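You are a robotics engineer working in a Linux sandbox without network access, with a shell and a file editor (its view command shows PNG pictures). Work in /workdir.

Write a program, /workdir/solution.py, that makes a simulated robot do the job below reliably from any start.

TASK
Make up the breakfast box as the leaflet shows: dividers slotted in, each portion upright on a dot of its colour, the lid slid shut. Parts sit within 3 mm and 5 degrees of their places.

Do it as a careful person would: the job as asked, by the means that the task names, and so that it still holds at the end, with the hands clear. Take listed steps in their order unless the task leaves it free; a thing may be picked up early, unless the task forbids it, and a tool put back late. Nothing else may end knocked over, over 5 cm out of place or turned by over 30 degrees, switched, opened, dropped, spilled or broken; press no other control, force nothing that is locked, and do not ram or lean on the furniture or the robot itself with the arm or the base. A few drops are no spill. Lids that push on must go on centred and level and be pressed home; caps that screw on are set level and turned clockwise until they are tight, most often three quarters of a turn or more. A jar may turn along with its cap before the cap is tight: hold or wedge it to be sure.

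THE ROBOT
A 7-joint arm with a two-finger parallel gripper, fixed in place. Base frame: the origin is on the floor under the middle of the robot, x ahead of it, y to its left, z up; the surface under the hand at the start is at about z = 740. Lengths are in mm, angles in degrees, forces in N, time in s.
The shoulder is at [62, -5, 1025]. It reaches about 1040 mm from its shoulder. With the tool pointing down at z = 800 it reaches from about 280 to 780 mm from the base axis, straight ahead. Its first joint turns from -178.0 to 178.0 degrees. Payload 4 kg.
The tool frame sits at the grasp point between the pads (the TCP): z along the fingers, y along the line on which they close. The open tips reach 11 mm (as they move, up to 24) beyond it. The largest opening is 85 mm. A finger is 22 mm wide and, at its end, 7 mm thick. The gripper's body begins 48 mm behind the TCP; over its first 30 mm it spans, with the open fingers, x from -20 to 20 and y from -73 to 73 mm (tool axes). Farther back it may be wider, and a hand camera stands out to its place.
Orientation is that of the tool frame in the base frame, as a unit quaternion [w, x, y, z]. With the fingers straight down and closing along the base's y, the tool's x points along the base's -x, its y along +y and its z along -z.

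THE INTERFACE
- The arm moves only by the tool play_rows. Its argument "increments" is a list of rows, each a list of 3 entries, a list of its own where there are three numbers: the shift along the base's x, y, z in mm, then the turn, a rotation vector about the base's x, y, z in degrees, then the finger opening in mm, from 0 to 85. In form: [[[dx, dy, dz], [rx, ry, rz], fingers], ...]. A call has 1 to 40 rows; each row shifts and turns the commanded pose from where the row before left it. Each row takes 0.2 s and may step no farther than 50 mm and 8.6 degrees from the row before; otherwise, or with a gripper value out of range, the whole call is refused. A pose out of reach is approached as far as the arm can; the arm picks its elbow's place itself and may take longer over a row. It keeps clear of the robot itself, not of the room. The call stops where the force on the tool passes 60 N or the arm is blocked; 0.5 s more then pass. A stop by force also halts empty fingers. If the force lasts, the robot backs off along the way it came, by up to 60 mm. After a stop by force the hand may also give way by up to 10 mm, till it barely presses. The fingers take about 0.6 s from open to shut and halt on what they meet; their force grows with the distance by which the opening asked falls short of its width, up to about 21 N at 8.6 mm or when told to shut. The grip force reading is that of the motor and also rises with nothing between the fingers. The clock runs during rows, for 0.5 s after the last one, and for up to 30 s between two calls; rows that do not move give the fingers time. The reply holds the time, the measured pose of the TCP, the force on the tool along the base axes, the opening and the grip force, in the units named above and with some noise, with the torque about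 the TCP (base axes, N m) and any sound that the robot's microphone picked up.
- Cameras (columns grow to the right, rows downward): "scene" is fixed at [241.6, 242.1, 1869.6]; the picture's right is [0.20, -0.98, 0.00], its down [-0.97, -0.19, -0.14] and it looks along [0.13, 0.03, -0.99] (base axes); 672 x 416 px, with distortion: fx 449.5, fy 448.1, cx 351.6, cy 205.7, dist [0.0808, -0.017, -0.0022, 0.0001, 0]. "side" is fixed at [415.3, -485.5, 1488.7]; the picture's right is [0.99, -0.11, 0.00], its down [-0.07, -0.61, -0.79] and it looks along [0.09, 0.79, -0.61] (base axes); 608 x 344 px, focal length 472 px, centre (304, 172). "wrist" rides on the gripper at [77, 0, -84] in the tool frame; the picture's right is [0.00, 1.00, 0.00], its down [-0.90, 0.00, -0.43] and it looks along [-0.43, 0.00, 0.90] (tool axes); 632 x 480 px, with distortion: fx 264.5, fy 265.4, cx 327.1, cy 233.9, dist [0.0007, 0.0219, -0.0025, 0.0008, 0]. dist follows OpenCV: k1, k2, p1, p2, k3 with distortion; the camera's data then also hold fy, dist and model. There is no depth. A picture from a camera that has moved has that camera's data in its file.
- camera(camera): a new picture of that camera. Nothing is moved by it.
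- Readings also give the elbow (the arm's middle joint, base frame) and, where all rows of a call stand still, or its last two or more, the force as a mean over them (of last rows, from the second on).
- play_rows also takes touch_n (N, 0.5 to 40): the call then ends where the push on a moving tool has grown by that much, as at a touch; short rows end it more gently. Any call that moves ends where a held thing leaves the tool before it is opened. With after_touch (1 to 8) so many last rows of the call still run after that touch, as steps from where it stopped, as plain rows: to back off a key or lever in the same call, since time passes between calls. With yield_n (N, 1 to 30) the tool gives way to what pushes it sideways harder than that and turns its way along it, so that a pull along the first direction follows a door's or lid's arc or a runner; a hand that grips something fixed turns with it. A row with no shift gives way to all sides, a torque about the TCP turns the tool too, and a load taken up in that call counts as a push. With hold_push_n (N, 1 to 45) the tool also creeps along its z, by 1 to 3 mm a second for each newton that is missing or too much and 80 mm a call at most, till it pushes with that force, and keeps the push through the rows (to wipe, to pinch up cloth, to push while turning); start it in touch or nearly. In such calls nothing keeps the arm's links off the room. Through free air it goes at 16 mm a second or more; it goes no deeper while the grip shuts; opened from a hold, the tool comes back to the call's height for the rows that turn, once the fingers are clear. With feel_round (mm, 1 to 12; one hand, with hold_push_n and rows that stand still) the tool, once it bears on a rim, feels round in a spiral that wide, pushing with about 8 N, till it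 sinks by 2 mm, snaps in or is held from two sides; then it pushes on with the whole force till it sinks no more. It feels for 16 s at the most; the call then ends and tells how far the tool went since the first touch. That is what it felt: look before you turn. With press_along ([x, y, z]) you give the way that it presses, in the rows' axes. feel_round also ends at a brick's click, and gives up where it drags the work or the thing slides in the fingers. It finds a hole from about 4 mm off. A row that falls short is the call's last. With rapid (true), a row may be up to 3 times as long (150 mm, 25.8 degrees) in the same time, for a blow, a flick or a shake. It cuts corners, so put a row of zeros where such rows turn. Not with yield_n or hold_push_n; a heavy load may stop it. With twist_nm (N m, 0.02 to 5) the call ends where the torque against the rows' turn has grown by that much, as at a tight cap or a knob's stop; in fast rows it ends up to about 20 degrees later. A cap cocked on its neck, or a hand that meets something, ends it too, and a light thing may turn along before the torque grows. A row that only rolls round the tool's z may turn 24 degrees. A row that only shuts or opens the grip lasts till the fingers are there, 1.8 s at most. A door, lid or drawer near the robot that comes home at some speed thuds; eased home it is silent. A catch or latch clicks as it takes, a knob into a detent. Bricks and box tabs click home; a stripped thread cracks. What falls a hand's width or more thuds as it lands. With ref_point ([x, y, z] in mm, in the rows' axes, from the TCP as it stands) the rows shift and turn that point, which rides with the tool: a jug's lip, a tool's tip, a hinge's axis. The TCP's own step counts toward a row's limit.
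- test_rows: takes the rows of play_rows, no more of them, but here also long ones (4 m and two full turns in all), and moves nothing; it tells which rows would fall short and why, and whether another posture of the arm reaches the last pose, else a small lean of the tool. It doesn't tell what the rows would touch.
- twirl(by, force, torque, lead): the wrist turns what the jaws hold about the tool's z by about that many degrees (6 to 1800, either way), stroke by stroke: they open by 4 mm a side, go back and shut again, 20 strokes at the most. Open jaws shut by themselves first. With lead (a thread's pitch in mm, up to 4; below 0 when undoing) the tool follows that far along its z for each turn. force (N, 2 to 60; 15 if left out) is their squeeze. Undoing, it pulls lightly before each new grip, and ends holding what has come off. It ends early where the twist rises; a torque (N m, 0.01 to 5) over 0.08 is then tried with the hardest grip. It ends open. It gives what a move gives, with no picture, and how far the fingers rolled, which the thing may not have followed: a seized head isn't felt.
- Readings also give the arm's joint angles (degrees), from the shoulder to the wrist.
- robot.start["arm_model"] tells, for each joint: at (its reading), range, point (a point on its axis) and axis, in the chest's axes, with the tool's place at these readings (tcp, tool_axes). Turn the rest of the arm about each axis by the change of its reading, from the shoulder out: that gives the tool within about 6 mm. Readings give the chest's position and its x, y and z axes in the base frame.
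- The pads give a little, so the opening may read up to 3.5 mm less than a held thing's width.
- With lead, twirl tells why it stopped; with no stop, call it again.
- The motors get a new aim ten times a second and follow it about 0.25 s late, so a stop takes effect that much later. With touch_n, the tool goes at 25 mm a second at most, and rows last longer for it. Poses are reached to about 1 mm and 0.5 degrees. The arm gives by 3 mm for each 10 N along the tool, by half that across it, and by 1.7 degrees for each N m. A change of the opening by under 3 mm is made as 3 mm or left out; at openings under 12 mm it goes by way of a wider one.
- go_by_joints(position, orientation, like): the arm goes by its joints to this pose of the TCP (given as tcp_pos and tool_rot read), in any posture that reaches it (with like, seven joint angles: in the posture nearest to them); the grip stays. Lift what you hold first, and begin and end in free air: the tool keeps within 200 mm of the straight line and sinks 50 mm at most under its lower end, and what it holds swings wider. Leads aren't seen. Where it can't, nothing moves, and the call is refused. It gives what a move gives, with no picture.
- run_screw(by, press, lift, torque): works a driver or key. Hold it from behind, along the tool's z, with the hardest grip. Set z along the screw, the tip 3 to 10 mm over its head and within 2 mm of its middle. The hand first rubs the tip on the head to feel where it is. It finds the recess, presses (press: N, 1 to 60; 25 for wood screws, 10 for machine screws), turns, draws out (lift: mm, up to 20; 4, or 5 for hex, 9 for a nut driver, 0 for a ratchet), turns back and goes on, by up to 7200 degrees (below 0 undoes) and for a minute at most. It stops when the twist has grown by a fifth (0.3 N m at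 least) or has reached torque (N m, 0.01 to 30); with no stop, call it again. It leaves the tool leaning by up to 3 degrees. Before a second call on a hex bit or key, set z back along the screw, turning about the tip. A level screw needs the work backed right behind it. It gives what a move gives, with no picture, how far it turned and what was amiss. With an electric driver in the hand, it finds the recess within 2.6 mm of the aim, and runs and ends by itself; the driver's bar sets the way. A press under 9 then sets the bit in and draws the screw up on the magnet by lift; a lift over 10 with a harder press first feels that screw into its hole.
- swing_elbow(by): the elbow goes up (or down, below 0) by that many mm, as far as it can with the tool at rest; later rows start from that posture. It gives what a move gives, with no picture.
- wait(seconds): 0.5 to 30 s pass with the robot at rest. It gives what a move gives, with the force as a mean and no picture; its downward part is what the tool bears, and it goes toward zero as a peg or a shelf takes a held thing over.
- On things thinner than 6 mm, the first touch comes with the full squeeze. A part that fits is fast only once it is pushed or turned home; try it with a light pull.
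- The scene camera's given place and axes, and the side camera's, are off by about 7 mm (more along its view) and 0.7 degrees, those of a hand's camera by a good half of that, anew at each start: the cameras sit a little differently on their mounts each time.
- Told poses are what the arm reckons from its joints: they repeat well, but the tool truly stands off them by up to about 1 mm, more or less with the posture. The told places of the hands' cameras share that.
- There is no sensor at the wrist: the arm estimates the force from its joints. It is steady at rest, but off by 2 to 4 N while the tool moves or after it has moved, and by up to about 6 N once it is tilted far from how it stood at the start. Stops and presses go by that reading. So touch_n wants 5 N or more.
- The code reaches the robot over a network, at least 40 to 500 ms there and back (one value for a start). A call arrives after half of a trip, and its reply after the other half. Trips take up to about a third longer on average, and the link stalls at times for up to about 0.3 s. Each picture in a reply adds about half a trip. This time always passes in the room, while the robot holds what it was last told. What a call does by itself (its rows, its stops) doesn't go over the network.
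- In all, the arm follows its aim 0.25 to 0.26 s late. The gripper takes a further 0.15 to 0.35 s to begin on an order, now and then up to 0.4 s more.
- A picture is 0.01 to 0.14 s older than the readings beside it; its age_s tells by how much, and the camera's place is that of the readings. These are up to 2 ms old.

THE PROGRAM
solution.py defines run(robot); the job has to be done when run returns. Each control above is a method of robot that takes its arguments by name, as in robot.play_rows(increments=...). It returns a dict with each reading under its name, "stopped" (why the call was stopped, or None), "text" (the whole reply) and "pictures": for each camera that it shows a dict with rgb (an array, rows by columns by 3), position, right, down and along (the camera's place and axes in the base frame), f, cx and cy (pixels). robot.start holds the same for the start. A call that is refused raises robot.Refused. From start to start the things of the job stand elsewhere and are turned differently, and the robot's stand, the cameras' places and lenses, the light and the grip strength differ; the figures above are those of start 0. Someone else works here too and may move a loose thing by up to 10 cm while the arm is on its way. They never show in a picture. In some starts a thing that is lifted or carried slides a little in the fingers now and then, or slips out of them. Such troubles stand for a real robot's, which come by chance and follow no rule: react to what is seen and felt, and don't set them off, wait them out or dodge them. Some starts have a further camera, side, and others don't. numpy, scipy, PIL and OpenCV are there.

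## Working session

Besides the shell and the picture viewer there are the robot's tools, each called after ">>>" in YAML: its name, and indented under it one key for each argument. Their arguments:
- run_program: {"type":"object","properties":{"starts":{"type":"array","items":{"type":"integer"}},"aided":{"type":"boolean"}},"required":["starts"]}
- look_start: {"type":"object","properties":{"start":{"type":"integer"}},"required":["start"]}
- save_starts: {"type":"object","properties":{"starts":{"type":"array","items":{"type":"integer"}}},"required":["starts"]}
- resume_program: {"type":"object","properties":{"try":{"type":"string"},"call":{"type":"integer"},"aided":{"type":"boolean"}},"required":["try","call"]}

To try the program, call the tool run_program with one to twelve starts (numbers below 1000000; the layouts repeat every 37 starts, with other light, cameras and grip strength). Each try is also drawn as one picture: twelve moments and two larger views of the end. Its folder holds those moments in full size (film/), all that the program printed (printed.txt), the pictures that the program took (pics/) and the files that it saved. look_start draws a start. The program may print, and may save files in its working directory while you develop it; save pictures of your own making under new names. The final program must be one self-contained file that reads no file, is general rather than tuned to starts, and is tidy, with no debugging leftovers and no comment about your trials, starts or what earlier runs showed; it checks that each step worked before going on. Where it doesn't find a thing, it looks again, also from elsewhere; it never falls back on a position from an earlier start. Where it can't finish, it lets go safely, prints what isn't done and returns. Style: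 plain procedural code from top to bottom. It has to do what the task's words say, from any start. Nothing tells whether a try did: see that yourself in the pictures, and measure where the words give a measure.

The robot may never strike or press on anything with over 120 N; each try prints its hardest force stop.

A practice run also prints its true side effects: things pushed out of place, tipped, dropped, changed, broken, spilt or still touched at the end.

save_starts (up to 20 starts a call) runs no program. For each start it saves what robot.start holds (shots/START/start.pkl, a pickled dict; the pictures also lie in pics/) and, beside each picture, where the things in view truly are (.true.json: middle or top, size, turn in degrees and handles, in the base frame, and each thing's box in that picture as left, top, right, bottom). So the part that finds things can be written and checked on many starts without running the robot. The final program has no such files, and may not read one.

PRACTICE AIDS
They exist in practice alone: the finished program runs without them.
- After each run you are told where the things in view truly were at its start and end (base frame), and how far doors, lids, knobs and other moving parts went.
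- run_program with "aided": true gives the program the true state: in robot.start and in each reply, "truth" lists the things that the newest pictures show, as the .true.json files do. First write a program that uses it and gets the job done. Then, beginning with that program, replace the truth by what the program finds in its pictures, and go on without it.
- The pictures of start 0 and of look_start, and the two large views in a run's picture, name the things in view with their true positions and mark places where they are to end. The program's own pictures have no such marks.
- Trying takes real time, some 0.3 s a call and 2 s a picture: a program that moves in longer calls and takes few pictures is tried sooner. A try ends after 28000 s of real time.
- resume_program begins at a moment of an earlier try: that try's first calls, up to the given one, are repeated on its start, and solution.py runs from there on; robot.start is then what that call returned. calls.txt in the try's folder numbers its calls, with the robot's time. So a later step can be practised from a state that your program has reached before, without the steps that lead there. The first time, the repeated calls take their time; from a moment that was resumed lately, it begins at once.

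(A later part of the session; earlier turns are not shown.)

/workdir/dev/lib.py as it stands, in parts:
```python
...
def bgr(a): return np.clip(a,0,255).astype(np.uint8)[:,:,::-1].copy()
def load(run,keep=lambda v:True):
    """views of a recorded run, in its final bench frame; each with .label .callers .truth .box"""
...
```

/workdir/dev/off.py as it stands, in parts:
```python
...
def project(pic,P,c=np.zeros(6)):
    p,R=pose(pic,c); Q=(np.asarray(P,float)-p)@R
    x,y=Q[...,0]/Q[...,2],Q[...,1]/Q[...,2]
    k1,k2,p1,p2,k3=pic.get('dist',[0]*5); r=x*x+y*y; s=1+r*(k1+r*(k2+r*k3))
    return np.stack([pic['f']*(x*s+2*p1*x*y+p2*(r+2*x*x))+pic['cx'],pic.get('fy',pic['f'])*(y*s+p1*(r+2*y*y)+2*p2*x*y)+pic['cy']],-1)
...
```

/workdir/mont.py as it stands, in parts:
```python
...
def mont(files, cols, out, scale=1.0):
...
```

```bash
cd /workdir && cat src/60_portion_sight.py src/70_portions.py
```

```text
# ------------------------------------------------------ seeing the portions

def stand(centre, axis):
    """A portion's pose: its z runs from the foot to the top, its y is level."""
    across = unit(np.cross(Z, axis)) if abs(axis[2]) < 0.9999 else Y
    across = unit(across - axis * (across @ axis))
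    return pose(centre, np.array([np.cross(across, axis), across, axis]).T)


def lowest(colour, at):
    radius, height = PORTIONS[colour]
    rise = abs(at.R[2, 2])
    return at.p[2] - rise * height / 2 - math.sqrt(max(0.0, 1 - rise ** 2)) * radius


def portion_outline(colour, at, eye):
    """A portion's rims and the two lines that bound its side; only those in view point outward."""
    radius, height = PORTIONS[colour]
    eye = local(at, eye)
    parts = []
    for end, rounding in zip((1, -1), ROUNDING[colour in JARS]):
        points, tangents, outward = ring_outline(Z * end * (height / 2 - rounding), radius - rounding, 32)
        over_face, over_side = end * eye[2] - height / 2, outward @ eye - radius
        bounds = (over_face > 0) != (over_side > 0)
        normals = unit(np.where(bounds[:, None], outward * abs(over_face) + Z * end * np.abs(over_side)[:, None],
                                outward + Z * end))
        shown = bounds | ((over_side > 0) & (end > 0))
        parts.append((points + rounding * normals, tangents, normals * shown[:, None]))
    reach = math.hypot(*eye[:2])
    for side in (1, -1):
        outward = level(heading(eye) + side * math.degrees(math.acos(min(radius / reach, 1.0))))
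        parts.append(line_outline(radius * outward - Z * (height / 2 - 4), radius * outward + Z * (height / 2 - 1),
                                  outward * (reach > 2 * radius), 4.0))
    return moved_outline(at, joined(parts))


def fit_portion(views, colour, at, spread, reaches, usable=in_sight):
    """Fit a portion to the edges in the views; spread is for its shift in the frame's and its turn in its own axes."""
    def posed(x):
        return nudged(shifted(at, x[:3]), [0, 0, 0, x[3], x[4], 0])

    x, share = fit_outline(sights_of(views, lambda x, eye: portion_outline(colour, posed(x), eye), usable),
                           spread, reaches)
    return posed(x), share


def colour_scores(views, colour, centres, axes):
    """How well portions with these centres and axes cover their colour, and no more than that."""
    radius, height = PORTIONS[colour]
    middle = centres.mean(axis=0)
    patch = grid((-45, -45), (46, 46), 3.0, 0.0).reshape(-1, 3)
    total, weight = np.zeros(len(centres)), np.full(len(centres), 10.0)
    for view in views:
        frame = stand(middle, unit(view.camera.p - middle))
        seen = in_sight(view, place(frame, patch))
        if seen.mean() < 0.3:
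            continue
        maps, uv = colour_maps(view), project(view, place(frame, patch[seen]))
        own = sample(maps[colour], uv)
        merit = own - 0.6 * (sample(maps["mat"], uv) + sample(maps["wood"], uv))
        if colour in JARS:
            merit += 0.5 * sample(maps["white"], uv)
        facing = axes @ frame.R
        along = unit(facing[:, :2] + [1e-6, 0])
        offset = np.float32(patch[seen][None, :, :2] - local(frame, centres)[:, None, :2])
        length = np.abs(offset[..., 0] * along[:, :1] + offset[..., 1] * along[:, 1:])
        width = np.abs(offset[..., 1] * along[:, :1] - offset[..., 0] * along[:, 1:])
        outside = np.maximum(width - radius, length - np.hypot(facing[:, :1], facing[:, 1:2]) * height / 2
                             - np.abs(facing[:, 2:]) * np.sqrt(np.maximum(radius ** 2 - width ** 2, 0)))
        cover = np.clip(0.5 - outside / 3, 0, 1)
        total += cover @ merit - (np.clip(3.0 - outside / 3, 0, 1) - cover) @ own
        weight += cover.sum(axis=1)
    return total / weight


def colour_score(views, colour, at):
    return float(colour_scores(views, colour, at.p[None], at.R[None, :, 2])[0])


def colour_shares(views, at):
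    """How much of a portion at this pose shows each colour."""
    inner = place(at, np.vstack([ring_outline(Z * height, 13.0, 12)[0] for height in (-14, 0, 12, 19)]))
    pixels = [(colour_maps(view), project(view, inner[in_sight(view, inner)])) for view in views]
    return {colour: float(np.mean(np.concatenate([sample(maps[colour], uv) for maps, uv in pixels] + [[0.0]])))
            for colour in PORTIONS}


def rested(views, colour, at, grounds):
    """Fit a portion again as it must rest: upright or on its side on the nearest ground, unless it leans."""
    lean = angle_between(at.R[:, 2] * np.sign(at.R[2, 2]), Z)
    if 10 < lean < 75:
        return at
    upright = lean <= 10
    at = stand(at.p, unit(at.R[:, 2] * ([0, 0, 1] if upright else [1, 1, 0])))
    low = lowest(colour, at)
    at = shifted(at, Z * (min(grounds, key=lambda ground: abs(ground - low)) - low))
    return fit_portion(views, colour, at, [3, 3, 0.01, 0.01 if upright else 5, 0.01], (3, 2))[0]


def portion_near(views, colour, spot):
    """The pose of a portion of about this colour near a spot, standing or lying, and a score for it."""
    radius, height = PORTIONS[colour]
    guesses = []
    for axes, rise in (([Z], height / 2), ([level(angle) for angle in range(0, 180, 20)], radius)):
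        centres = np.vstack([grid(spot[:2] - 12, spot[:2] + 13, 4.0, ground + rise).reshape(-1, 3)
                             for ground in (MAT, TABLE)])
        centres, axes = np.repeat(centres, len(axes), axis=0), np.tile(axes, (len(centres), 1))
        scores = colour_scores(views, colour, centres, axes)
        best = scores.argmax()
        if scores[best] > -0.1:
            at, share = fit_portion(views, colour, stand(centres[best], axes[best]), [5, 5, 3, 8, 8], (6, 4, 2, 2))
            afloat = max(0.0, lowest(colour, at) - 5, TABLE - 5 - lowest(colour, at))
            guesses.append((colour_score(views, colour, at) + share - afloat / 10, stand(at.p, at.R[:, 2])))
    return max(guesses, key=lambda guess: guess[0], default=(0.0, None))


def spot_portions(views, colours, taken):
    """A pose or None for each portion in this list of colours, leaving out the solids that are taken."""
    points = grid((-480, -275), (640, 125), 4.0, 20.0)
    free = np.all([distance_to(solid, points) > 8 for solid in taken], axis=0)
    guesses = []
    for colour in dict.fromkeys(colours):
        cover = cv2.blur(mean_plan(views, lambda view: colour_maps(view)[colour], points), (7, 7))
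        cover = (cover - 0.7 * cv2.blur(cover, (21, 21))) * free
        for spot in peaks(cover, points, colours.count(colour) + 2, 30.0, max(0.06, 0.35 * cover.max())):
            near = [view for view in views if in_sight(view, points[spot][None])[0]]
            score, at = portion_near(near, colour, points[spot])
            guesses.append((score * min(1.0, 0.4 + 0.3 * len(near)), at, near))
    things = []
    for score, at, near in sorted(guesses, key=lambda guess: -guess[0]):
        if score > 0.55 and all(np.linalg.norm(at.p - other.p) > 30 for _, other, _ in things):
            things.append((score, at, near))
    shares = [colour_shares(near, at) for _, at, near in things]
    merit = np.array([[score * math.sqrt(share[colour]) for (score, _, _), share in zip(things, shares)]
                      for colour in colours])
    poses = [None] * len(colours)
    for row, column in zip(*linear_sum_assignment(merit, maximize=True)):
        if merit[row, column] > 0.25:
            _, at, near = things[column]
            at = fit_portion(near, colours[row], at, [3, 3, 3, 8, 8], (3, 2))[0]
            poses[row] = rested(near, colours[row], stand(at.p, at.R[:, 2]), (MAT, TABLE))
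    return poses


def lettering(views, colour, at, end):
    """The contrast of fine detail on one end's face (1 top, -1 foot) in each view that shows it."""
    radius, height = PORTIONS[colour]
    face = place(at, grid((-12, -12), (12.1, 12.1), 0.8, end * height / 2))
    inner = np.linalg.norm(face - face.mean(axis=(0, 1)), axis=-1) < 11
    others = [solid for solid in portion_solids() if np.linalg.norm(solid.pose.p - at.p) > 10]
    contrasts = []
    for view in views:
        if unit(view.camera.p - at.p) @ at.R[:, 2] * end > 0.45 and seen_past(others)(view, face[inner]).all():
            tone = np.log(sample(view.rgb, project(view, face))[..., :2] + 6).mean(axis=-1)
            detail = cv2.GaussianBlur(tone, (0, 0), 0.7) - cv2.GaussianBlur(tone, (0, 0), 2.5)
            contrasts.append(float(detail[inner].std()))
    return contrasts


def portion_solids(but=None):
    """The portions that are still outside the box."""
    return [can(at, *PORTIONS[COLOURS[index]]) for index, at in enumerate(bench.portions)
            if at and index >= bench.packed and index != but]


def survey():
    """Find the portions that are not yet packed, looking farther round while one is missing."""
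    views, bench.marks = [], {}
    for spots in ([(300, -140), (440, -150), (450, 0), (320, 0)], [(520, -70), (230, -60), (370, -70)],
                  [(130, -200), (-80, -200), (-280, -190), (-330, -60), (-200, -120)]):
        views += [look_at((x, y, 15), 330.0, 90.0 if x < 400 else 60.0, 25.0) for x, y in spots]
        bench.portions[bench.packed:] = spot_portions(views, COLOURS[bench.packed:], [box_block()])
        if all(bench.portions[bench.packed:]):
            return


def inspect(index):
    """Measure a portion and its neighbours from close by; returns the views."""
    spot = bench.portions[index].p
    ahead = outward_yaw(spot)
    views = [look_at(spot + side * level(ahead + 90), 215.0, ahead, 30.0) for side in (55, -55)]
    for other in range(bench.packed, len(COLOURS)):
        at, colour = bench.portions[other], COLOURS[other]
        if at and np.linalg.norm(at.p - spot) < 90:
            score, seen = portion_near(views, colour, at.p)
            if score < 0.9: debug("inspect", other, score, seen and seen.p - at.p)
            if score < 0.6:
                raise Trouble(f"the {colour} portion is no longer where it was")
            seen = seen if seen.R[:, 2] @ at.R[:, 2] > 0 else turned_over(seen)
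            bench.portions[other] = rested(views, colour, seen, (MAT, TABLE))
    return views


def turned_over(at):
    return stand(at.p, -at.R[:, 2])


def find_top(index, views):
    """Tell a portion's top from its foot, unless it stands as it was found: only the top is lettered."""
    at, colour = bench.portions[index], COLOURS[index]
    if abs(at.R[2, 2]) < 0.5:
        away = at.R[:, 2] * np.sign(at.R[:, 2] @ (level(outward_yaw(at.p)) + 0.3 * X))
        views = views + [look_at(at.p - 70 * away, 200.0, heading(away), 40.0)]
    elif colour not in bench.handled:
        bench.portions[index] = at if at.R[2, 2] > 0 else turned_over(at)
        return
    foot, top = (known + lettering(views, colour, at, end)
                 for known, end in zip(bench.marks.get(index, ([], [])), (-1, 1)))
    if 0.012 < max(foot + top, default=0.02) < 0.04 or max(foot, default=PLAIN) > max(top, default=PLAIN): debug("lettering", np.round(foot, 3).tolist(), np.round(top, 3).tolist())
    if max(foot, default=PLAIN) > max(top, default=PLAIN):
        bench.portions[index], foot, top = turned_over(at), top, foot
    bench.marks[index] = foot, top


# ------------------------------------------------------ packing the portions

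def in_box(at):
    return distance_to(box_block(), at.p) < 0


def dot_place(index):
    return chain(bench.box, pose(DOTS[index] + Z * PORTIONS[COLOURS[index]][1] / 2, np.eye(3)))


def portion_grips(colour):
    """The ways to hold a portion, as the tool's pose on it and the width held: by its sides, or by its ends."""
    radius, height = PORTIONS[colour]
    grips = []
    for slant in range(-180, 180, 5):
        R = tool_down(0.0, slant)
        along = -R[2, 2] * abs(R[2, 2]) * (36.5 - height / 2)
        grips.append((pose(Z * along + R[:, 2] * (9.0 - tip_reach(2 * radius)), R), 2 * radius))
    for roll in (90, -90):
        R = turn(X * roll) @ tool_down(0.0)
        grips.append((pose(R[:, 2] * (5.0 - tip_reach(height)), R), height))
    return grips


def best_hold(colour, at, grip, opening, solids, least=0.3):
    """The best tool pose for this grip on a portion, turned any way about its axis, or None."""
    holds = []
    for spin in range(0, 360, 15):
        tool = chain(nudged(at, [0, 0, 0, 0, 0, spin]), grip)
        tilt = angle_between(tool.R[:, 2], -Z)
        if tilt < 62 and abs(tool.R[2, 1]) < 0.2 and reachable(tool):
            room = min(clearance(shifted(tool, Z * up), opening, solids, min(MAT, lowest(colour, at)) - 1)
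                       for up in (0.0, 14.0, 32.0))
            merit = min(room, 6.0) + 0.08 * min(reach_margin(tool), 15.0) - 0.02 * tilt
            holds += [SimpleNamespace(tool=tool, room=room, merit=merit)] * (room > least)
    return max(holds, key=lambda hold: hold.merit, default=None)


def obstacles(but):
    return box_solids() + portion_solids(but)


def picks_of(index):
    """The grips with which a portion can be taken from where it is: (grip, width, hold)."""
    colour, at, solids = COLOURS[index], bench.portions[index], obstacles(index)
    options = [(grip, width, best_hold(colour, at, grip, width + 5, solids, -1.0 if in_box(at) else 0.3))
               for grip, width in portion_grips(colour)]
    return [option for option in options if option[2]]


def best_plan(index, picks, targets):
    """The best way to take a portion and set it down at one of these poses, or None."""
    solids, plans = obstacles(index), []
    for target, (grip, width, pick) in itertools.product(targets, picks):
        put = best_hold(COLOURS[index], target, grip, width + RELEASE, solids)
        if put:
            plans.append(SimpleNamespace(index=index, pick=pick, width=width, target=target,
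                                         merit=pick.merit + 2 * put.merit))
    return max(plans, key=lambda plan: plan.merit, default=None)


def free_spots():
    """Bare places on the mat, first those on the portions' side of the box."""
    for x, y in ((310, -100), (-280, -150)):
        views = [look_at((x + more, y, 0), 330.0, 90.0, 20.0) for more in (-40, 40)]
        points = grid((x - 150, y - 170), (x + 170, y + 190), 4.0, MAT)
        bare = np.max([np.prod(plan_view(view, colour_maps(view)["mat"], points), axis=0) for view in views], axis=0)
        room = 4.0 * cv2.distanceTransform(np.pad(np.uint8(cv2.blur(bare, (3, 3)) > 0.4), 1), cv2.DIST_L2, 5)[1:-1, 1:-1]
        for solid in obstacles(None):
            room = np.minimum(room, distance_to(solid, points + Z * 20))
        for spot in peaks(room, points, 3, 50.0, 52.0):
            yield points[spot]


def plan_aside(index, spot, picks):
    """A way to set a portion down on a bare spot: upright, or else lying so that it can be stood up next."""
    colour = COLOURS[index]
    radius, height = PORTIONS[colour]
    plan = best_plan(index, picks, [stand(spot + Z * height / 2, Z)])
    if plan:
        return plan
    lying = [stand(spot + Z * radius, level(angle)) for angle in range(0, 360, 20)]
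    slanted = [(grip, width) for grip, width in portion_grips(colour) if 0.6 < -grip.R[2, 2] < 0.72]
    handy = [at for at in lying if any(best_hold(colour, at, grip, width + 16, obstacles(index)) for grip, width in slanted)]
    return best_plan(index, picks[::2], handy) or best_plan(index, picks, handy) or best_plan(index, picks[::2], lying)


def plan_move(index):
    """The next move that brings a portion nearer to its dot: there at once, upright first, or a neighbour away."""
    picks = picks_of(index)
    plan = best_plan(index, picks, [dot_place(index)])
    if plan:
        return plan
    here = bench.portions[index].p
    others = [other for other in range(index + 1, len(COLOURS))
              if bench.portions[other] and np.linalg.norm(bench.portions[other].p - here) < 90]
    for mover in [index] + sorted(others, key=lambda other: np.linalg.norm(bench.portions[other].p - here)):
        picks = picks if mover == index else picks_of(mover)
        for spot in free_spots() if picks else ():
            plan = plan_aside(mover, spot, picks)
            if plan:
                return plan
    raise Trouble(f"there is no way to take the {COLOURS[index]} portion")


def take_portion(plan):
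    colour, at = COLOURS[plan.index], bench.portions[plan.index]
    grip = chain(inverse(at), plan.pick.tool)
    travel(shifted(plan.pick.tool, Z * 70), opening=85.0)
    view = look()
    lying = abs(at.R[2, 2]) < 0.5
    seen, share = fit_portion([view], colour, at, [2, 2, 0.2, 2 if lying else 0.2, 0.2], (8, 4, 2),
                              seen_past(obstacles(plan.index), -3.0))
    if share < 0.55 or plan.pick.room < 3 or np.linalg.norm(seen.p - at.p) > 2.5: debug("hover", share, colour_score([view], colour, seen), seen.p - at.p, "room", plan.pick.room, "tilt", angle_between(plan.pick.tool.R[:, 2], -Z))
    if share < 0.4 or np.linalg.norm(seen.p - at.p) > 5:
        raise Trouble(f"the {colour} portion is no longer where it was")
    tool = chain(seen, grip)
    set_fingers(plan.width + 5 + np.clip(plan.pick.room, -1.0, 12.0))
    if lower(tool, 38.0, 8.0):
        raise Trouble(f"the fingers met something beside the {colour} portion")
    bench.handled.add(colour)
    grasp(f"{colour} portion", can(inverse(grip), *PORTIONS[colour]), plan.width, plan.width - 10)
    move(shifted(tool, Z * 25), step=6.0)


def measure_held_portion(colour, view):
    """Fit the held portion, which can only shift and swing between the pads."""
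    held = arm.held.pose

    def slid(x):
        return pose(held.p + [x[0], x[1], x[2]], turn([x[3], x[4], 0]) @ held.R)

    x, share = fit_outline(sights_of([view], lambda x, eye: portion_outline(colour, chain(view.tool, slid(x)), eye)),
                           [1, 0.5, 0.3, 0.1, 0.2], (10, 5, 3, 2))
    debug_held(view, chain(view.tool, slid(x)), share)
    if share < 0.3:
        raise Trouble(f"the {colour} portion is not seen in the hand")
    arm.held.pose = slid(x)


def put_portion(plan):
    colour, packing = COLOURS[plan.index], in_box(plan.target)
    measure_held_portion(colour, look())
    put = best_hold(colour, plan.target, inverse(arm.held.pose), plan.width + RELEASE, obstacles(plan.index), -2.0)
    if not put:
        raise Trouble(f"the {colour} portion lies badly in the hand")
    spun = chain(inverse(plan.target), chain(put.tool, arm.held.pose))
    travel(shifted(put.tool, Z * 75))
    view = look()
    measure_held_portion(colour, view)
    if packing:
        track_box(view)
    target = chain(dot_place(plan.index) if packing else plan.target, spun)
    tool = tool_for(target)
    travel(shifted(tool, Z * 75))
    if not lower(shifted(tool, Z * 4), 38.0, 8.0):
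        settle()
        debug_set = arm.at.p - tool.p
        move(shifted(tool, (arm.aim.p - arm.at.p) * [1, 1, 0] - Z), step=2.5, touch_n=8.0)
    if (arm.at.p - tool.p)[2] > 12:
        raise Trouble(f"the {colour} portion met something on its way down")
    settle()
    if np.linalg.norm((arm.at.p - tool.p)[:2]) > 0.7 or abs((arm.at.p - tool.p)[2]) > 1.5: debug("set", arm.at.p - tool.p, arm.force)
    release(plan.width + RELEASE - arm.held.width)
    bench.portions[plan.index] = target


def miss_from_dot(index):
    """Measure from above how far a portion that was put into the box stands from its dot."""
    colour = COLOURS[index]
    free_hand()
    view = look()
    track_box(view)
    at, share = fit_portion([view], colour, dot_place(index), [3, 3, 0.01, 0.01, 0.01], (8, 4, 2, 2),
                            seen_past(box_solids()))
    if share < 0.6 or np.linalg.norm(at.p - dot_place(index).p) > 1.5: debug("check", share, colour_shares([view], at)[colour], local(dot_place(index), at.p))
    if share < 0.4:
        raise Trouble(f"the {colour} portion is not seen on its dot")
    bench.portions[index] = at
    return np.linalg.norm(at.p - dot_place(index).p)


def pack(index):
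    """Move portions until this one stands on its dot."""
    try:
        for _ in range(6):
            if not bench.portions[index]:
                survey()
            if not bench.portions[index]:
                raise Trouble(f"the {COLOURS[index]} portion was not found")
            if not in_box(bench.portions[index]):
                find_top(index, inspect(index))
            debug_truth(index)
            plan = plan_move(index)
            take_portion(plan)
            put_portion(plan)
            if in_box(plan.target):
                miss = miss_from_dot(index)
                if miss < 2.3 or (miss < 3 and not best_plan(index, picks_of(index), [dot_place(index)])):
                    bench.packed += 1
                    return
        raise Trouble(f"the {COLOURS[index]} portion is not yet on its dot")
    except Trouble:
        bench.portions[index] = None
        raise
```

```bash
cd /workdir && cat src/80_lid.py src/90_run.py dev/rec.py dev/lib.py; ls runs
```

```text
# ----------------------------------------------------------------- the lid

def lid_handle(at):
    return block(at, Z * (LID[2] + HANDLE[2]) / 2, HANDLE)


def fit_lid(views, at, spread, reaches, hiding=()):
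    """Fit the lid's plate and handle to the edges in the views; spread is for its shift and turn in its own axes."""
    plate = sights_of(views, lambda x, eye: block_outline(nudged(at, x), LID, eye, 6.0), seen_past(hiding))
    handle = sights_of(views, lambda x, eye: block_outline(lid_handle(nudged(at, x)).pose, HANDLE, eye, 3.0))
    x, share = fit_outline(plate + handle, spread, reaches)
    return nudged(at, x), share


def spot_lid(views):
    """The pose of the lid where it lies outside the box, or None."""
    points = grid((-480, -330), (560, 100), 4.0, MAT + LID[2])
    walnut = mean_plan(views, lambda view: colour_maps(view)["brown"], points + Z * (HANDLE[2] - 4))
    wood = mean_plan(views, lambda view: colour_maps(view)["wood"], points)
    mat = mean_plan(views, lambda view: colour_maps(view)["mat"], points)
    border, _, outward = block_outline(pose(np.zeros(3), np.eye(3)), LID * [1, 1, 0.001], Z * 1e4, 25.0)
    border, outward = border[outward[:, 2] > 0, :2], outward[outward[:, 2] > 0, :2]
    weight = np.full(len(border), 1 / len(border))
    patterns = [np.array([(x, 0, 0.1) for x in np.linspace(-16, 16, 5)]), np.c_[border - 7 * outward, 0.5 * weight],
                np.r_[np.c_[border + 5 * outward, weight], np.c_[border - 5 * outward, -weight]]]
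    at, score = peak_pose(*best_matches([walnut, wood, mat], patterns, points, np.arange(-90, 90, 2.0)), points)
    at, share = fit_lid(views, shifted(at, -Z * LID[2] / 2), [4, 4, 0.5, 0.1, 0.1, 2], (8, 4, 2), [box_block()])
    return at if score > 0.6 and share > 0.5 else None


def find_lid():
    for x, y in ((0, -190), (250, -130), (-250, -170), (0, -190)):
        at = spot_lid([look_at((x + more, y, 0), 330.0, 90.0, 15.0) for more in (-40, 40)])
        if at:
            return at
    raise Trouble("the lid was not found")


def lid_place(along):
    """The lid in the box's grooves, its middle this far along."""
    return chain(bench.box, pose([along, 0, GROOVE + LID[2] / 2], np.eye(3)))


def lid_entering(depth, inset, rise, skew):
    """The lid askew at the box's mouth, its front corner leading and the other one a little higher.

    The leading corner is this deep in the box and this high over the sill; at the mouth,
    the lid's side is this far from the wall of the front groove.
    """
    across = inset + depth * math.tan(math.radians(skew)) - LID[1] / 2 - LID_PLAY
    corner = pose([MOUTH - depth, across, GROOVE + rise], turn(-Z * skew) @ turn(X * skew / 10))
    return chain(bench.box, chain(corner, pose(LID / 2, np.eye(3))))


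def lid_over_rim(grip, side):
    """The lid just over the box and off to one side, where the hand camera sees the other side's rim."""
    return nudged(lid_place(190.0 if grip.R[0, 0] < 0 else 80.0), [0, 24.0 * side, 19.0, 0, 0, 0])


def lid_grip(at):
    """The tool's pose on the lid's handle with which the arm best reaches the lid and the box's mouth."""
    def grip_of(yaw, tilt):
        R = tool_down(yaw, tilt)
        return pose(Z * (LID[2] / 2 + 2.5 + 11 * abs(R[2, 0])) - R[:, 2] * tip_reach(HANDLE[1]), R)

    def merit(grip):
        frames = (at, shifted(at, Z * 80), lid_entering(-10, 8, 19, 7), lid_over_rim(grip, 1), lid_place(135.0))
        margins = [min(reach_margin(tool), clearance(tool, 32.0, [], TABLE) + 5)
                   for tool in (chain(frame, grip) for frame in frames)]
        return min(8.0, *margins) - angle_between(grip.R[:, 2], -Z) / 10

    grip = max((grip_of(yaw, tilt) for yaw in (180.0, 0.0) for tilt in range(-10, 35, 5)), key=merit)
    debug("grip", grip.R[0], merit(grip))
    return grip


def take_lid():
    at = find_lid()
    track_box()
    grip = lid_grip(at)
    travel(shifted(chain(at, grip), Z * 70), opening=85.0)
    seen, share = fit_lid([look()], at, [2, 2, 0.3, 0.01, 0.01, 0.5], (6, 3, 2), [box_block()])
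    if share < 0.5:
        raise Trouble("the lid is no longer where it was")
    tool = chain(seen, grip)
    set_fingers(32.0)
    if lower(tool, 28.0, 8.0):
        raise Trouble("the fingers met something beside the lid's handle")
    grasp("lid", block(inverse(grip), np.zeros(3), LID), HANDLE[1], 0.0)
    move(shifted(tool, Z * 30), shifted(tool, Z * 80), step=8.0)


def measure_held_lid(view):
    seen, share = fit_lid([view], chain(view.tool, arm.held.pose), [2, 1, 2, 1, 2, 1], (10, 5, 3, 2))
    debug_held(view, seen, share)
    if share < 0.5:
        raise Trouble("the lid is not seen in the hand")
    arm.held.pose = chain(inverse(view.tool), seen)


def arm_solids():
    """Blocks round the arm's three long links."""
    joints = [shoulder(), place(arm.base, arm.reading["elbow"]), place(arm.at, -Z * WRIST_TO_TCP), arm.at.p]
    return [block(stand((a + b) / 2, unit(b - a)), np.zeros(3), (150, 150, np.linalg.norm(b - a) + 120))
            for a, b in zip(joints, joints[1:])]


def overview():
    """The scene camera's view, and a test for what the arm leaves open in it."""
    settle()
    return make_view(arm.robot.camera(camera="scene")["pictures"]["scene"], False), seen_past(arm_solids())


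def box_drift(before):
    """How far the box has been pushed along since this overview; 0 where the arm hides it."""
    (first, was_open), (second, is_open) = before, overview()
    points = place(bench.box, grid((-150, -44), (60, 45), 4.0, 40.0)).reshape(-1, 3)
    points = points[was_open(first, points) & is_open(second, points)]
    if len(points) < 150:
        return 0.0
    old = shade(sample(first.rgb, project(first, points)))
    shifts = np.arange(0.0, 61.0, 1.0)
    changes = np.array([shade(sample(second.rgb, project(second, points - shift * bench.box.R[:, 0]))) - old
                        for shift in shifts])
    drift = shifts[np.abs(changes - np.median(changes, axis=1, keepdims=True)).mean(axis=(1, 2)).argmin()]
    if drift: debug("drift", drift)
    return drift


def sight_mouth():
    """Measure the box past both sides of the held lid, with the arm much as it will stand to slide it in."""
    views = []
    for side in (1, -1):
        move(tool_for(lid_over_rim(inverse(arm.held.pose), side)), step=20.0)
        raise_elbow()
        views.append(look())
        measure_held_lid(views[-1])
    old = bench.box
    at, share = fit_box(views, bench.box)
    debug("box", share, local(old, at.p), turn_of(old.R.T @ at.R)[2] * 10)
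    if share < 0.5:
        raise Trouble("the box is not seen beside the lid")
    bench.box = at


def enter_lid():
    """Set one corner of the lid against its groove, square the lid up and slide it in till the box bears it."""
    sight_mouth()
    move(tool_for(lid_entering(-10, 8, 19, 7)), step=15.0)
    measure_held_lid(look())
    outside = tool_for(lid_entering(-10, 8, 3, 7))
    move(outside, step=5.0)
    before = overview()
    stopped = None
    for way in ((8, 8, 3, 7), (8, 8, 0, 7), (8, -2, 0, 7), (16, -2, 0, 5), (26, -1.2, 0, 0)):
        stopped = stopped or move(tool_for(lid_entering(*way)), step=2.0, swivel=0.6, touch_n=15.0)
    bench.box = nudged(bench.box, [0, -0.6, 0, 0, 0, -0.35])
    for along in (MOUTH + LID[0] / 2 - 30, 260.0, 200.0, 135.0):
        stopped = stopped or move(tool_for(lid_place(along)), step=5.0, touch_n=15.0)
        if stopped or (along > 150 and box_drift(before) > 14):
            break
    else:
        bench.lid = chain(arm.at, arm.held.pose)
        old = bench.box
        at, share = fit_box([look()], bench.box)
        debug("in", share, local(old, at.p), arm.force)
        if share > 0.35:
            return release(11.0)
    bench.lid = None
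    move(tool_for(lid_place(MOUTH + LID[0] / 2 + 20)), step=8.0)
    raise Trouble("the lid did not run into its grooves")


def lid_gap():
    """Measure from above how far the lid is from shut."""
    free_hand()
    along = local(bench.box, bench.lid.p)[0]
    view = look_at(place(bench.box, [along / 2 - 20, 0, RIM]), 260.0, 90.0, 20.0)
    track_box(view)
    starts = [lid_handle(lid_place(along + more)).pose for more in (0, 10, -10, 20, 30)]
    handle, share = max((fit_block([view], HANDLE, start, [5, 1, 1, 0.01, 0.01, 0.01], (8, 4, 2)) for start in starts),
                        key=lambda fit: fit[1])
    debug("gap", share, local(bench.box, handle.p))
    if share < 0.5:
        raise Trouble("the lid is not seen on the box")
    along = local(bench.box, handle.p)[0]
    bench.lid = lid_place(along)
    return along - LID_SHUT


def push_lid(gap):
    """Push the lid home by its handle with the fingers shut."""
    start, end = LID_SHUT + gap + 7, LID_SHUT - 2.5

    def pusher(along, R):
        tip = np.array([along + HANDLE[0] / 2 + 11, 0, GROOVE + LID[2] + 4 + 7 * abs(R[1, 2])])
        return chain(bench.box, pose(tip - R[:, 2] * tip_reach(0.0), R))

    def merit(R):
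        margins = [reach_margin(shifted(pusher(along, R), Z * up)) for along in (start, end) for up in (0, 45)]
        return min(8.0, *margins) - angle_between(R[:, 2], -Z) / 10

    R = max((turn(X * lean) @ tool_down(yaw) for yaw in (0.0, 180.0) for lean in range(0, 35, 5)), key=merit)
    travel(shifted(pusher(start, R), Z * 45), opening=0.0)
    if lower(pusher(start, R), 25.0, 8.0):
        raise Trouble("the fingers met something behind the lid's handle")
    if not move(pusher(min(start, LID_SHUT + 8), R), step=5.0, touch_n=25.0):
        move(pusher(end, R), step=2.0, touch_n=25.0)
    settle()
    along = LID_SHUT + max(0.0, local(bench.box, arm.at.p)[0] - local(bench.box, pusher(LID_SHUT, R).p)[0])
    bench.lid = lid_place(along)
    move(pusher(along + 5, R), step=5.0)


def shut_lid():
    if not bench.lid:
        take_lid()
        enter_lid()
    for _ in range(3):
        gap = lid_gap()
        if gap < 1.0:
            return
        push_lid(gap)
    raise Trouble("the lid does not slide home")


# ----------------------------------------------------------------- the job

def attempt(step, *arguments):
    """Do a step; after trouble, free the hand and begin it anew. Returns whether it was done."""
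    for _ in range(5):
        try:
            step(*arguments)
            return True
        except (Trouble, arm.robot.Refused) as trouble:
            print(f"Trouble: {trouble}")
        for _ in range(2):
            try:
                free_hand()
                break
            except (Trouble, arm.robot.Refused) as trouble:
                print(f"Trouble: {trouble}")
    return False


def run(robot):
    start_arm(robot)
    steps = [("finding the box", find_box), ("measuring the box", calibrate), ("the long divider", slot_divider, 0)]
    steps += [(f"short divider {index}", slot_divider, index) for index in range(1, 5)]
    steps += [(f"the {colour} portion", pack, index) for index, colour in enumerate(COLOURS)]
    steps += [("the lid", shut_lid)]
    for number, (_, *step) in enumerate(steps):
        if not attempt(*step):
            print("Not done: " + ", ".join(name for name, *_ in steps[number:]))
            return
    print("The breakfast box is made up.")
import pickle, time
np.set_printoptions(precision=1, suppress=True, linewidth=200)
LOG=[]
_make_view=make_view
TRUTH=[None]
class Spy:
    def __init__(s,r):
        s.n=0
        for k,p in r.start['pictures'].items(): p['_n']=k
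        s.r=r; s.start=r.start; s.Refused=r.Refused; TRUTH[0]=r.start.get('truth')
    def __getattr__(s,k):
        def f(**a):
            o=getattr(s.r,k)(**a)
            if k=='camera':
                o['pictures'][a['camera']]['_n']=s.n; s.n+=1
            if o.get('truth'): TRUTH[0]=o['truth']
            if o.get('stopped'): print('   STOP',LABEL[0],o['time'],k,o['stopped'][:60],np.round(chain(arm.base,pose(o['tcp_pos'],np.eye(3))).p))
            if 'sound' in o.get('text','').lower(): print('   SOUND',LABEL[0],[l[:60] for l in o['text'].split('\n') if 'sound' in l.lower()])
            return o
        return f
LABEL=['']
def make_view(picture,on_hand):
    v=_make_view(picture,on_hand)
    import sys
    fr=sys._getframe(1); names=[]
    while fr and len(names)<5: names.append(fr.f_code.co_name); fr=fr.f_back
    LOG.append(dict(label=LABEL[0],callers=names,n=picture['_n'],joints=arm.reading['joint angles'],lid=bench.lid,told=v.told,on_hand=on_hand,width=v.width,focal=v.focal,centre=v.centre,dist=v.dist,truth=TRUTH[0],box=getattr(bench,'box',None),base=arm.base,held=arm.held and SimpleNamespace(**vars(arm.held)),portions=list(bench.portions),packed=bench.packed,dividers=bench.dividers,time=arm.reading['time']))
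    return v
def dump():
    pickle.dump(dict(views=LOG,arm={k:v for k,v in vars(arm).items() if k not in('robot','reading')},bench=vars(bench)),open('views.pkl','wb'))
def true_pose(t):
    return chain(arm.base,pose(t['centre'],turn(Z*t['yaw'])))
def debug(*a,**k):
    print(LABEL[0],*[round(float(x),2) if isinstance(x,(float,np.floating)) else (x[:40] if isinstance(x,str) else x) for x in a],**k)
def truths(word):
    return [(true_pose(t),t) for t in TRUTH[0] or [] if word in t['name']]
NAMES={'stra':'red','marm':'orange','plum':'purple','nut ':'brown','bisc':'yellow','gree':'green','grou':'black','crea':'white','suga':'pink'}
def debug_truth(i):
    at=bench.portions[i]; c=[(np.linalg.norm(true_pose(t).p-at.p),true_pose(t).p,t['tilt']) for t in TRUTH[0] or [] if NAMES.get(t['name'][:4])==COLOURS[i]]
    if c: _,p,t=min(c,key=lambda a:a[0])
    if c and (np.linalg.norm(at.p-p)>2 or t or at.R[2,2]<0.99): debug('at',at.p,'err',at.p-p,'tilt',angle_between(at.R[:,2],Z),t)

def report():
    if not TRUTH[0]: return
    D=[p for p,t in truths('divider')]
    if len(D)<5: return
    c=np.mean([d.p for d in D],0)*[1,1,0]; S=sorted((d.p for d in D[1:]),key=lambda p:p[0]); B=pose(c,turn(Z*heading(3*(S[3]-S[0])+S[2]-S[1])))
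    out=[]
    for p,t in truths(''):
        q=local(B,p.p)
        if NAMES.get(t['name'][:4]): e=min((q-d for d in DOTS),key=np.linalg.norm); out.append(f"{t['name'][:4]} {e[0]:.1f},{e[1]:.1f}"+(f" TILT {t['tilt']}" if t['tilt'] else ''))
        if 'lid' in t['name']: out.append(f'lid {q}')
    print('box',c,round(heading(B.R[:,0]),1),'; '.join(out))

def debug_held(view,seen,share):
    was=chain(view.tool,arm.held.pose); d=(seen.p-was.p)@view.tool.R; r=turn_of(seen.R@was.R.T)@view.tool.R
    c=[(np.linalg.norm(true_pose(t).p-seen.p),t) for t in TRUTH[0] or []]; e=None
    if c and 'lid' not in arm.held.name: t=min(c,key=lambda a:a[0])[1]; e=(true_pose(t).p-seen.p)@view.tool.R
    if share<0.5 or np.linalg.norm(d)>2 or np.linalg.norm(r)>1.2 or (e is not None and np.linalg.norm(e)>3): debug('held',arm.held.name[:6],share,d,r,'true-seen',e)
_attempt=attempt
def attempt(step,*a):
    LABEL[0]=step.__name__[0]+''.join(map(str,a)) if a else step.__name__[:4]
    if step.__name__ in SKIP: return True
    return _attempt(step,*a)
SKIP=[]
_run=run
def run(robot):
    try:
        _run(Spy(robot)); report()
        print('box at',bench.box.p,round(heading(bench.box.R[:,0]),1),'cpu',round(time.process_time()))
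    finally: dump()
import glob, sys, pickle, json, os
sys.path.append('/workdir'); from mont import mont
for f in sorted(glob.glob('/workdir/src/*.py')): exec(compile(open(f).read(), f, 'exec'))
np.set_printoptions(precision=2, suppress=True, linewidth=170)
def shot(s):
    d=pickle.load(open(f'/workdir/shots/{s}/start.pkl','rb'))
    start_arm(SimpleNamespace(start=d))
    things=json.load(open(f'/workdir/shots/{s}/pics/000_scene.true.json'))['things']
    ld=things[0]; A=turn(Z*ld['yaw'])
    return d, things, pose(np.array(ld['centre'])*[1,1,0]+A@[0,98,755],A)
def bgr(a): return np.clip(a,0,255).astype(np.uint8)[:,:,::-1].copy()
def load(run,keep=lambda v:True):
    """views of a recorded run, in its final bench frame; each with .label .callers .truth .box"""
    folder=glob.glob(f'/workdir/runs/{run}*')[0]; d=pickle.load(open(folder+'/views.pkl','rb'))
    files=sorted((f for f in glob.glob(folder+'/pics/*.png') if not os.path.basename(f).startswith('000_')),key=lambda f:int(os.path.basename(f).split('_')[0]))
    vars(arm).update(d['arm']); vars(bench).update(d['bench'])
    out=[]
    for l in d['views']:
        v=SimpleNamespace(maps=None,**l); 
        if 'rgb' in l: v.rgb=cv2.imdecode(np.frombuffer(l['rgb'],np.uint8),1).astype(np.float32)
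        else:
            v.file=f"{folder}/pics/000_{l['n']}.png" if isinstance(l['n'],str) else files[l['n']]
            v.rgb=cv2.imread(v.file)[:,:,::-1].astype(np.float32) if keep(v) else None
        out.append(aimed(v,arm.camera_error))
    return out
def true_pose(t): return chain(arm.base,pose(t['centre'],turn(Z*t['yaw'])))
def draw(im,view,pts,col=(0,255,0),sc=1):
    for u,w in project(view,pts).reshape(-1,2):
        if abs(u)<2000 and abs(w)<2000: cv2.circle(im,(int(((u+.5)*sc-.5)*16),int(((w+.5)*sc-.5)*16)),10,col,-1,cv2.LINE_AA,4)
    return im
RUNS=('009_start17','009_start6')+tuple('010_start'+r for r in ('31','23','15','34','33','7','19','26'))
NAMES={'stra':'red','marm':'orange','plum':'purple','nut ':'brown','bisc':'yellow','gree':'green','grou':'black','crea':'white','suga':'pink'}
def true_portions(truth):
    out=[]
    for t in truth:
        if t['name'][:4] in NAMES:
            P=true_pose(t); a=Z
            if t['tilt']>60: a=P.R[:,1]*np.sign(P.R[0,1])
            elif t['tilt']>5: a=turn(Y*t['tilt'])@Z
            out.append((NAMES[t['name'][:4]],P.p,a,t['size'][0]/2,t['size'][2],t['tilt']))
    return out
def white_gain(V):
    b=bench.box; bench.box=pose(np.zeros(3),np.eye(3)); balance_colours([v for v in V if v.label=='cal']); bench.box=b; return arm.gain
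def debug(*a,**k): print(*[round(float(x),2) if isinstance(x,(float,np.floating)) else x for x in a])
def debug_truth(i): pass
def debug_held(*a): pass
004_start0
005_start0
006_start0
007_start0
008_start0
009_start17
009_start31
009_start6
010_start15
010_start19
010_start23
010_start26
010_start31
010_start33
010_start34
010_start7
011_start15
012_start15
013_start15
014_start15
015_start15
016_start15
017_start15
018_start15
019_start15
020_start15
021_start2
021_start20
021_start6
022_start20
023_start20
023_start35
024_start17
024_start20
024_start33
024_start6
025_start17
026_start17
```

View /workdir/start0/pics/000_scene.png

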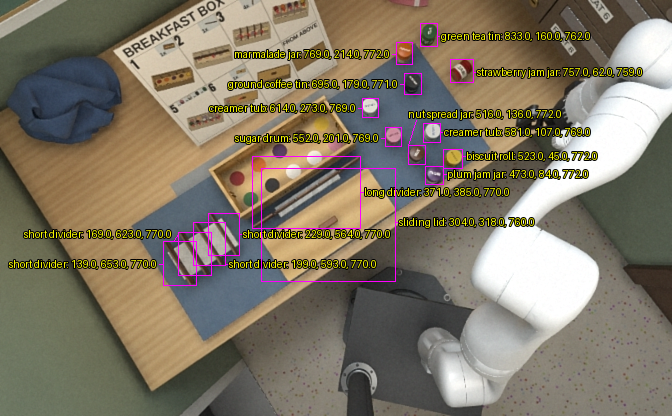

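```bash
cd /workdir && cat dev/t34.py; cat mont.py; cat runs/024_start33/printed.txt | head -60; python3 - <<'E'
import json
for s in range(37):
    T=json.load(open(f'/workdir/shots/{s}/pics/000_scene.true.json'))['things']
    print(s,[(t['name'][:4],t['tilt']) for t in T if t.get('tilt')], end='; ')
E
```

```text
exec(open('/workdir/dev/lib.py').read())
V=load('024_start33',lambda v:v.label=='p3')
ims=[]
for k,v in enumerate(V):
    if v.label=='p3' and k<82:
        print(k,v.callers[1:3],round(v.time),v.tool.p.round(),round(angle_between(v.tool.R[:,2],-Z)))
for k in (66,67,68,71,73,74): ims.append(bgr(V[k].rgb))
mont(ims,3,'/workdir/v/a.png',1)
v=V[74]; bench.portions=v.portions; bench.packed=3; bench.box=v.box
print(v.portions[3].p,v.portions[3].R[:,2])
P=picks_of(3)
for g,w,h in P: print(g.p.round(1),g.R[:,2].round(2),w,round(h.room,1),h.tool.p.round(1))
import cv2, numpy as np, sys
def mont(files, cols, out, scale=1.0):
    ims=[cv2.imread(f) if isinstance(f,str) else f for f in files]
    ims=[cv2.resize(i,None,fx=scale,fy=scale,interpolation=cv2.INTER_CUBIC if scale>1 else cv2.INTER_AREA) for i in ims]
    h=max(i.shape[0] for i in ims); w=max(i.shape[1] for i in ims)
    rows=(len(ims)+cols-1)//cols
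    M=np.zeros((rows*h,cols*w,3),np.uint8)
    for k,i in enumerate(ims):
        M[k//cols*h:k//cols*h+i.shape[0],k%cols*w:k%cols*w+i.shape[1]]=i
    cv2.imwrite(out,M)
if __name__=='__main__':
    mont(sys.argv[4:],int(sys.argv[2]),sys.argv[1],float(sys.argv[3]))
s0 check 0.91 [-0.   0.3 -0. ]
s1 check 0.81 [ 0.   0.1 -0.3]
s2 check 0.76 [-0.   0.  -0.2]
s3 check 0.74 [ 0.   0.3 -0.4]
s4 check 0.69 [ 0.   0.2 -0.4]
p0 hover 0.55 0.5 [-1.4 -0.5 -0. ] room 11.05 tilt 0.0
   STOP p0 316.4 play_rows stopped in row 6: the held thing left the tool; the commande [ 287. -158.  124.]
Trouble: the red portion slipped out of the fingers
p0 check 0.81 0.68 [ 0.6 -1.4 -0. ]
p1 held orange 0.47 [-0.9  0.7 -0.1] [-0. -0.  0.] true-seen [ 2.2 -1.3  2.4]
p1 set [-0.1  1.1  2.1] [0.4 0.2 5.1]
p2 held purple 0.39 [-0.  0.  0.] [ 0. -0.  0.] true-seen [ 0.8 -0.3  2.7]
p2 set [-0.3  0.4  2.9] [ 0.7 -1.7  6.8]
p3 lettering [0.026] []
p3 at [ 490.9 -171.5    4. ] err [ 1.2 -0.5 -0.2] tilt 90.0 90
p3 hover 0.59 0.34 [2.4 1.3 0.1] room 6.86 tilt 35.0
p3 held brown  0.57 [-0.6  0.7 -0.1] [ 0. -0. -0.] true-seen [ 3.7 -1.4 -2.7]
   STOP p3 602.4 play_rows stopped in row 3: the force on the tool changed by as much a [ 364. -133.   33.]
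p3 set [-1.   1.2  4.3] [-2.1 -2.   3.5]
p3 lettering [] [0.026, 0.007, 0.01]
p3 at [ 371.4 -139.2   17. ] err [ 1.2  0.2 -0.2] tilt 0.0 180
Trouble: the brown portion was missed
p3 inspect 3 0.89 [-0.3  0.5  5.7]
p3 lettering [] [0.006, 0.009]
p3 at [ 369.3 -138.4   17. ] err [-0.9  0.9 -0.2] tilt 180.0 180
Trouble: the brown portion was missed
p3 inspect 3 0.87 [-1.   0.6  6.4]
p3 lettering [] [0.006, 0.002]
p3 at [ 369.6 -138.3   17. ] err [-0.6  1.  -0.2] tilt 180.0 180
Trouble: the brown portion was missed
p3 inspect 3 0.88 [-1.1  0.6  7.4]
p3 lettering [] [0.006, 0.002]
p3 at [ 369.6 -138.4   17. ] err [-0.7  0.9 -0.2] tilt 180.0 180
Trouble: the brown portion was missed
p3 inspect 3 0.86 [-0.9  0.6  6. ]
p3 lettering [] [0.006, 0.002]
p3 at [ 369.7 -138.2   17. ] err [-0.5  1.1 -0.2] tilt 180.0 180
Trouble: the brown portion was missed
Not done: the brown portion, the yellow portion, the green portion, the black portion, the white portion, the white portion, the pink portion, the lid
box [-0.4 -0.4  0. ] 0.2 stra 0.8,-1.0; marm -0.2,-0.5; plum 0.8,-0.7; nut  242.1,-108.4 TILT 180; bisc 186.5,-29.7; gree 370.7,35.8 TILT 90; grou 184.0,19.4; crea 101.7,-11.0; crea 146.4,-165.3; suga 231.8,-211.6; lid [  -1.4 -193.6    5.2]
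box at [0.2 0.5 0.5] 0.0 cpu 172
0 [('stra', 90)]; 1 []; 2 []; 3 [('gree', 90)]; 4 [('stra', 90)]; 5 [('marm', 90)]; 6 [('plum', 90)]; 7 [('plum', 90), ('grou', 90)]; 8 [('crea', 90)]; 9 []; 10 [('crea', 90)]; 11 [('gree', 90)]; 12 []; 13 [('plum', 90)]; 14 [('stra', 90), ('marm', 90)]; 15 [('marm', 90), ('suga', 90)]; 16 [('stra', 90)]; 17 [('plum', 90), ('crea', 90), ('suga', 90)]; 18 [('marm', 90)]; 19 [('plum', 90)]; 20 []; 21 [('bisc', 17)]; 22 []; 23 [('bisc', 90), ('gree', 90)]; 24 [('gree', 18)]; 25 []; 26 [('grou', 90)]; 27 [('stra', 90)]; 28 [('gree', 90)]; 29 []; 30 [('gree', 90)]; 31 [('marm', 90), ('bisc', 16), ('gree', 90)]; 32 [('grou', 18)]; 33 [('nut ', 90), ('gree', 90)]; 34 [('gree', 90), ('crea', 19)]; 35 [('marm', 90)]; 36 [('nut ', 90)]; 
```

```bash
cd /workdir && ls runs/024_start33 | head; grep -n "" runs/024_start33/calls.txt | sed -n '355,400p' | cut -c1-220; python3 dev/t34.py | tail -32
```

```text
calls.txt
film
film.png
pics
printed.txt
solution.py
views.pkl
355:355 654.7 s swing_elbow
356:356 655.9 s wait
357:357 656.1 s camera
358:358 658.6 s play_rows
359:359 660.6 s swing_elbow
360:360 661.8 s wait
361:361 662.0 s camera
362:362 664.9 s play_rows
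363:363 666.1 s wait
364:364 666.4 s camera
365:365 677.6 s play_rows
366:366 678.9 s wait
367:367 679.1 s camera
368:368 682.0 s play_rows
369:369 683.2 s wait
370:370 683.4 s camera
371:371 685.1 s play_rows
372:372 686.4 s wait
373:373 686.6 s camera
374:374 703.3 s play_rows
375:375 704.4 s swing_elbow
376:376 705.6 s wait
377:377 705.8 s camera
378:378 708.9 s play_rows
379:379 710.7 s swing_elbow
380:380 711.9 s wait
381:381 712.1 s camera
382:382 717.4 s play_rows
383:383 718.6 s wait
384:384 718.9 s camera
385:385 720.4 s play_rows
386:386 721.7 s wait
387:387 721.9 s camera
388:388 727.6 s play_rows
389:389 728.6 s swing_elbow
390:390 729.9 s wait
391:391 730.1 s camera
392:392 731.8 s play_rows
393:393 732.8 s play_rows
394:394 735.1 s play_rows
395:395 736.7 s play_rows
396:396 738.8 s play_rows
397:397 740.7 s play_rows
398:398 746.8 s play_rows
399:399 748.7 s swing_elbow
400:400 750.0 s wait
72 ['look_at', 'inspect'] 613 [ 257. -161.  112.] 30
73 ['look_at', 'inspect'] 618 [ 397. -256.  112.] 30
74 ['take_portion', 'pack'] 631 [ 371. -141.  114.] 0
75 ['look_at', 'survey'] 650 [ 300. -242.  261.] 25
76 ['look_at', 'survey'] 656 [ 389. -237.  251.] 25
77 ['look_at', 'survey'] 662 [400. -88. 246.] 25
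78 ['look_at', 'survey'] 666 [ 319. -101.  240.] 25
79 ['look_at', 'survey'] 679 [ 469. -156.  237.] 25
80 ['look_at', 'survey'] 683 [ 230. -161.  235.] 25
81 ['look_at', 'survey'] 686 [ 370. -171.  234.] 25
[ 371.38 -139.17   17.  ] [ 0. -0.  1.]
[ 9.3  0.  16.1] [-0.71  0.   -0.71] 38.0 5.4 [ 362.4 -136.8   33.1]
[ 8.5  0.  18. ] [-0.64  0.   -0.77] 38.0 7.4 [ 369.2 -131.    35. ]
[ 7.6  0.  19.8] [-0.57  0.   -0.82] 38.0 13.9 [ 369.4 -131.9   36.8]
[ 6.6  0.  21.5] [-0.5   0.   -0.87] 38.0 21.4 [ 369.7 -132.8   38.5]
[ 5.6  0.  23. ] [-0.42  0.   -0.91] 38.0 22.9 [ 369.9 -133.8   40. ]
[ 4.5  0.  24.3] [-0.34  0.   -0.94] 38.0 24.3 [ 370.2 -134.8   41.3]
[ 3.4  0.  25.3] [-0.26  0.   -0.97] 38.0 25.7 [ 370.5 -135.9   42.3]
[ 2.3  0.  26.1] [-0.17  0.   -0.98] 38.0 27.0 [ 370.8 -137.    43.1]
[ 1.1  0.  26.5] [-0.09  0.   -1.  ] 38.0 28.1 [ 371.1 -138.1   43.5]
[ 0.   0.  26.7] [ 0.  0. -1.] 38.0 29.2 [ 371.4 -139.2   43.7]
[-1.1  0.  26.5] [ 0.09  0.   -1.  ] 38.0 28.1 [ 370.8 -138.2   43.5]
[-2.3  0.  26.1] [ 0.17  0.   -0.98] 38.0 27.0 [ 370.2 -137.2   43.1]
[-3.4  0.  25.3] [ 0.26  0.   -0.97] 38.0 25.7 [ 369.7 -136.2   42.3]
[-4.5  0.  24.3] [ 0.34  0.   -0.94] 38.0 24.3 [ 368.2 -136.    41.3]
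[-5.6  0.  23. ] [ 0.42  0.   -0.91] 38.0 22.9 [ 367.4 -135.2   40. ]
[-6.6  0.  21.5] [ 0.5   0.   -0.87] 38.0 21.4 [ 365.7 -135.9   38.5]
[-7.6  0.  19.8] [ 0.57  0.   -0.82] 38.0 19.9 [ 364.1 -137.2   36.8]
[-8.5  0.  18. ] [ 0.64  0.   -0.77] 38.0 18.5 [ 364.1 -134.9   35. ]
[-9.3  0.  16.1] [ 0.71  0.   -0.71] 38.0 17.1 [ 363.3 -134.5   33.1]
[-10.1   0.   14. ] [ 0.77  0.   -0.64] 38.0 13.5 [ 364.3 -132.    31. ]
[-10.8   0.   12. ] [ 0.82  0.   -0.57] 38.0 5.7 [ 362.  -133.8   29. ]
```

```bash
cd /workdir && sed -n '338,350p' runs/024_start33/calls.txt; cat > solution.py <<'E'
def run(robot):
    s=robot.start
    print(s['gripper_width'],s['grasp_force'],s['tcp_pos'],s['force'])
    for k in range(2):
        o=robot.wait(seconds=0.5); print(o['gripper_width'],o['grasp_force'])
    robot.camera(camera='wrist')
E
python3 -c "
exec(open('/workdir/dev/lib.py').read())
V=load('024_start33',lambda v:v.label=='p3')
ims=[]
for k in (66,67,68,72,73,74):
    v=V[k]; print(k,v.callers[1:3],v.time); at=v.portions[3]; u=project(v,at.p).astype(int); r=60
    im=cv2.copyMakeBorder(bgr(v.rgb),r,r,r,r,0)[u[1]:u[1]+2*r,u[0]:u[0]+2*r]; ims.append(im)
mont(ims,6,'/workdir/v/a.png',2)
"
```

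```text
338 617.9 s wait
339 618.2 s camera
340 628.9 s play_rows
341 629.9 s swing_elbow
342 631.2 s wait
343 631.4 s camera
344 633.3 s play_rows
345 634.5 s play_rows
346 637.4 s play_rows
347 639.3 s play_rows
348 641.4 s play_rows
349 643.6 s play_rows
350 647.4 s play_rows
66 ['look_at', 'find_top'] 553.7
67 ['look_at', 'free_spots'] 559.9
68 ['look_at', 'free_spots'] 563.0
72 ['look_at', 'inspect'] 613.4
73 ['look_at', 'inspect'] 617.9
74 ['take_portion', 'pack'] 631.2
```

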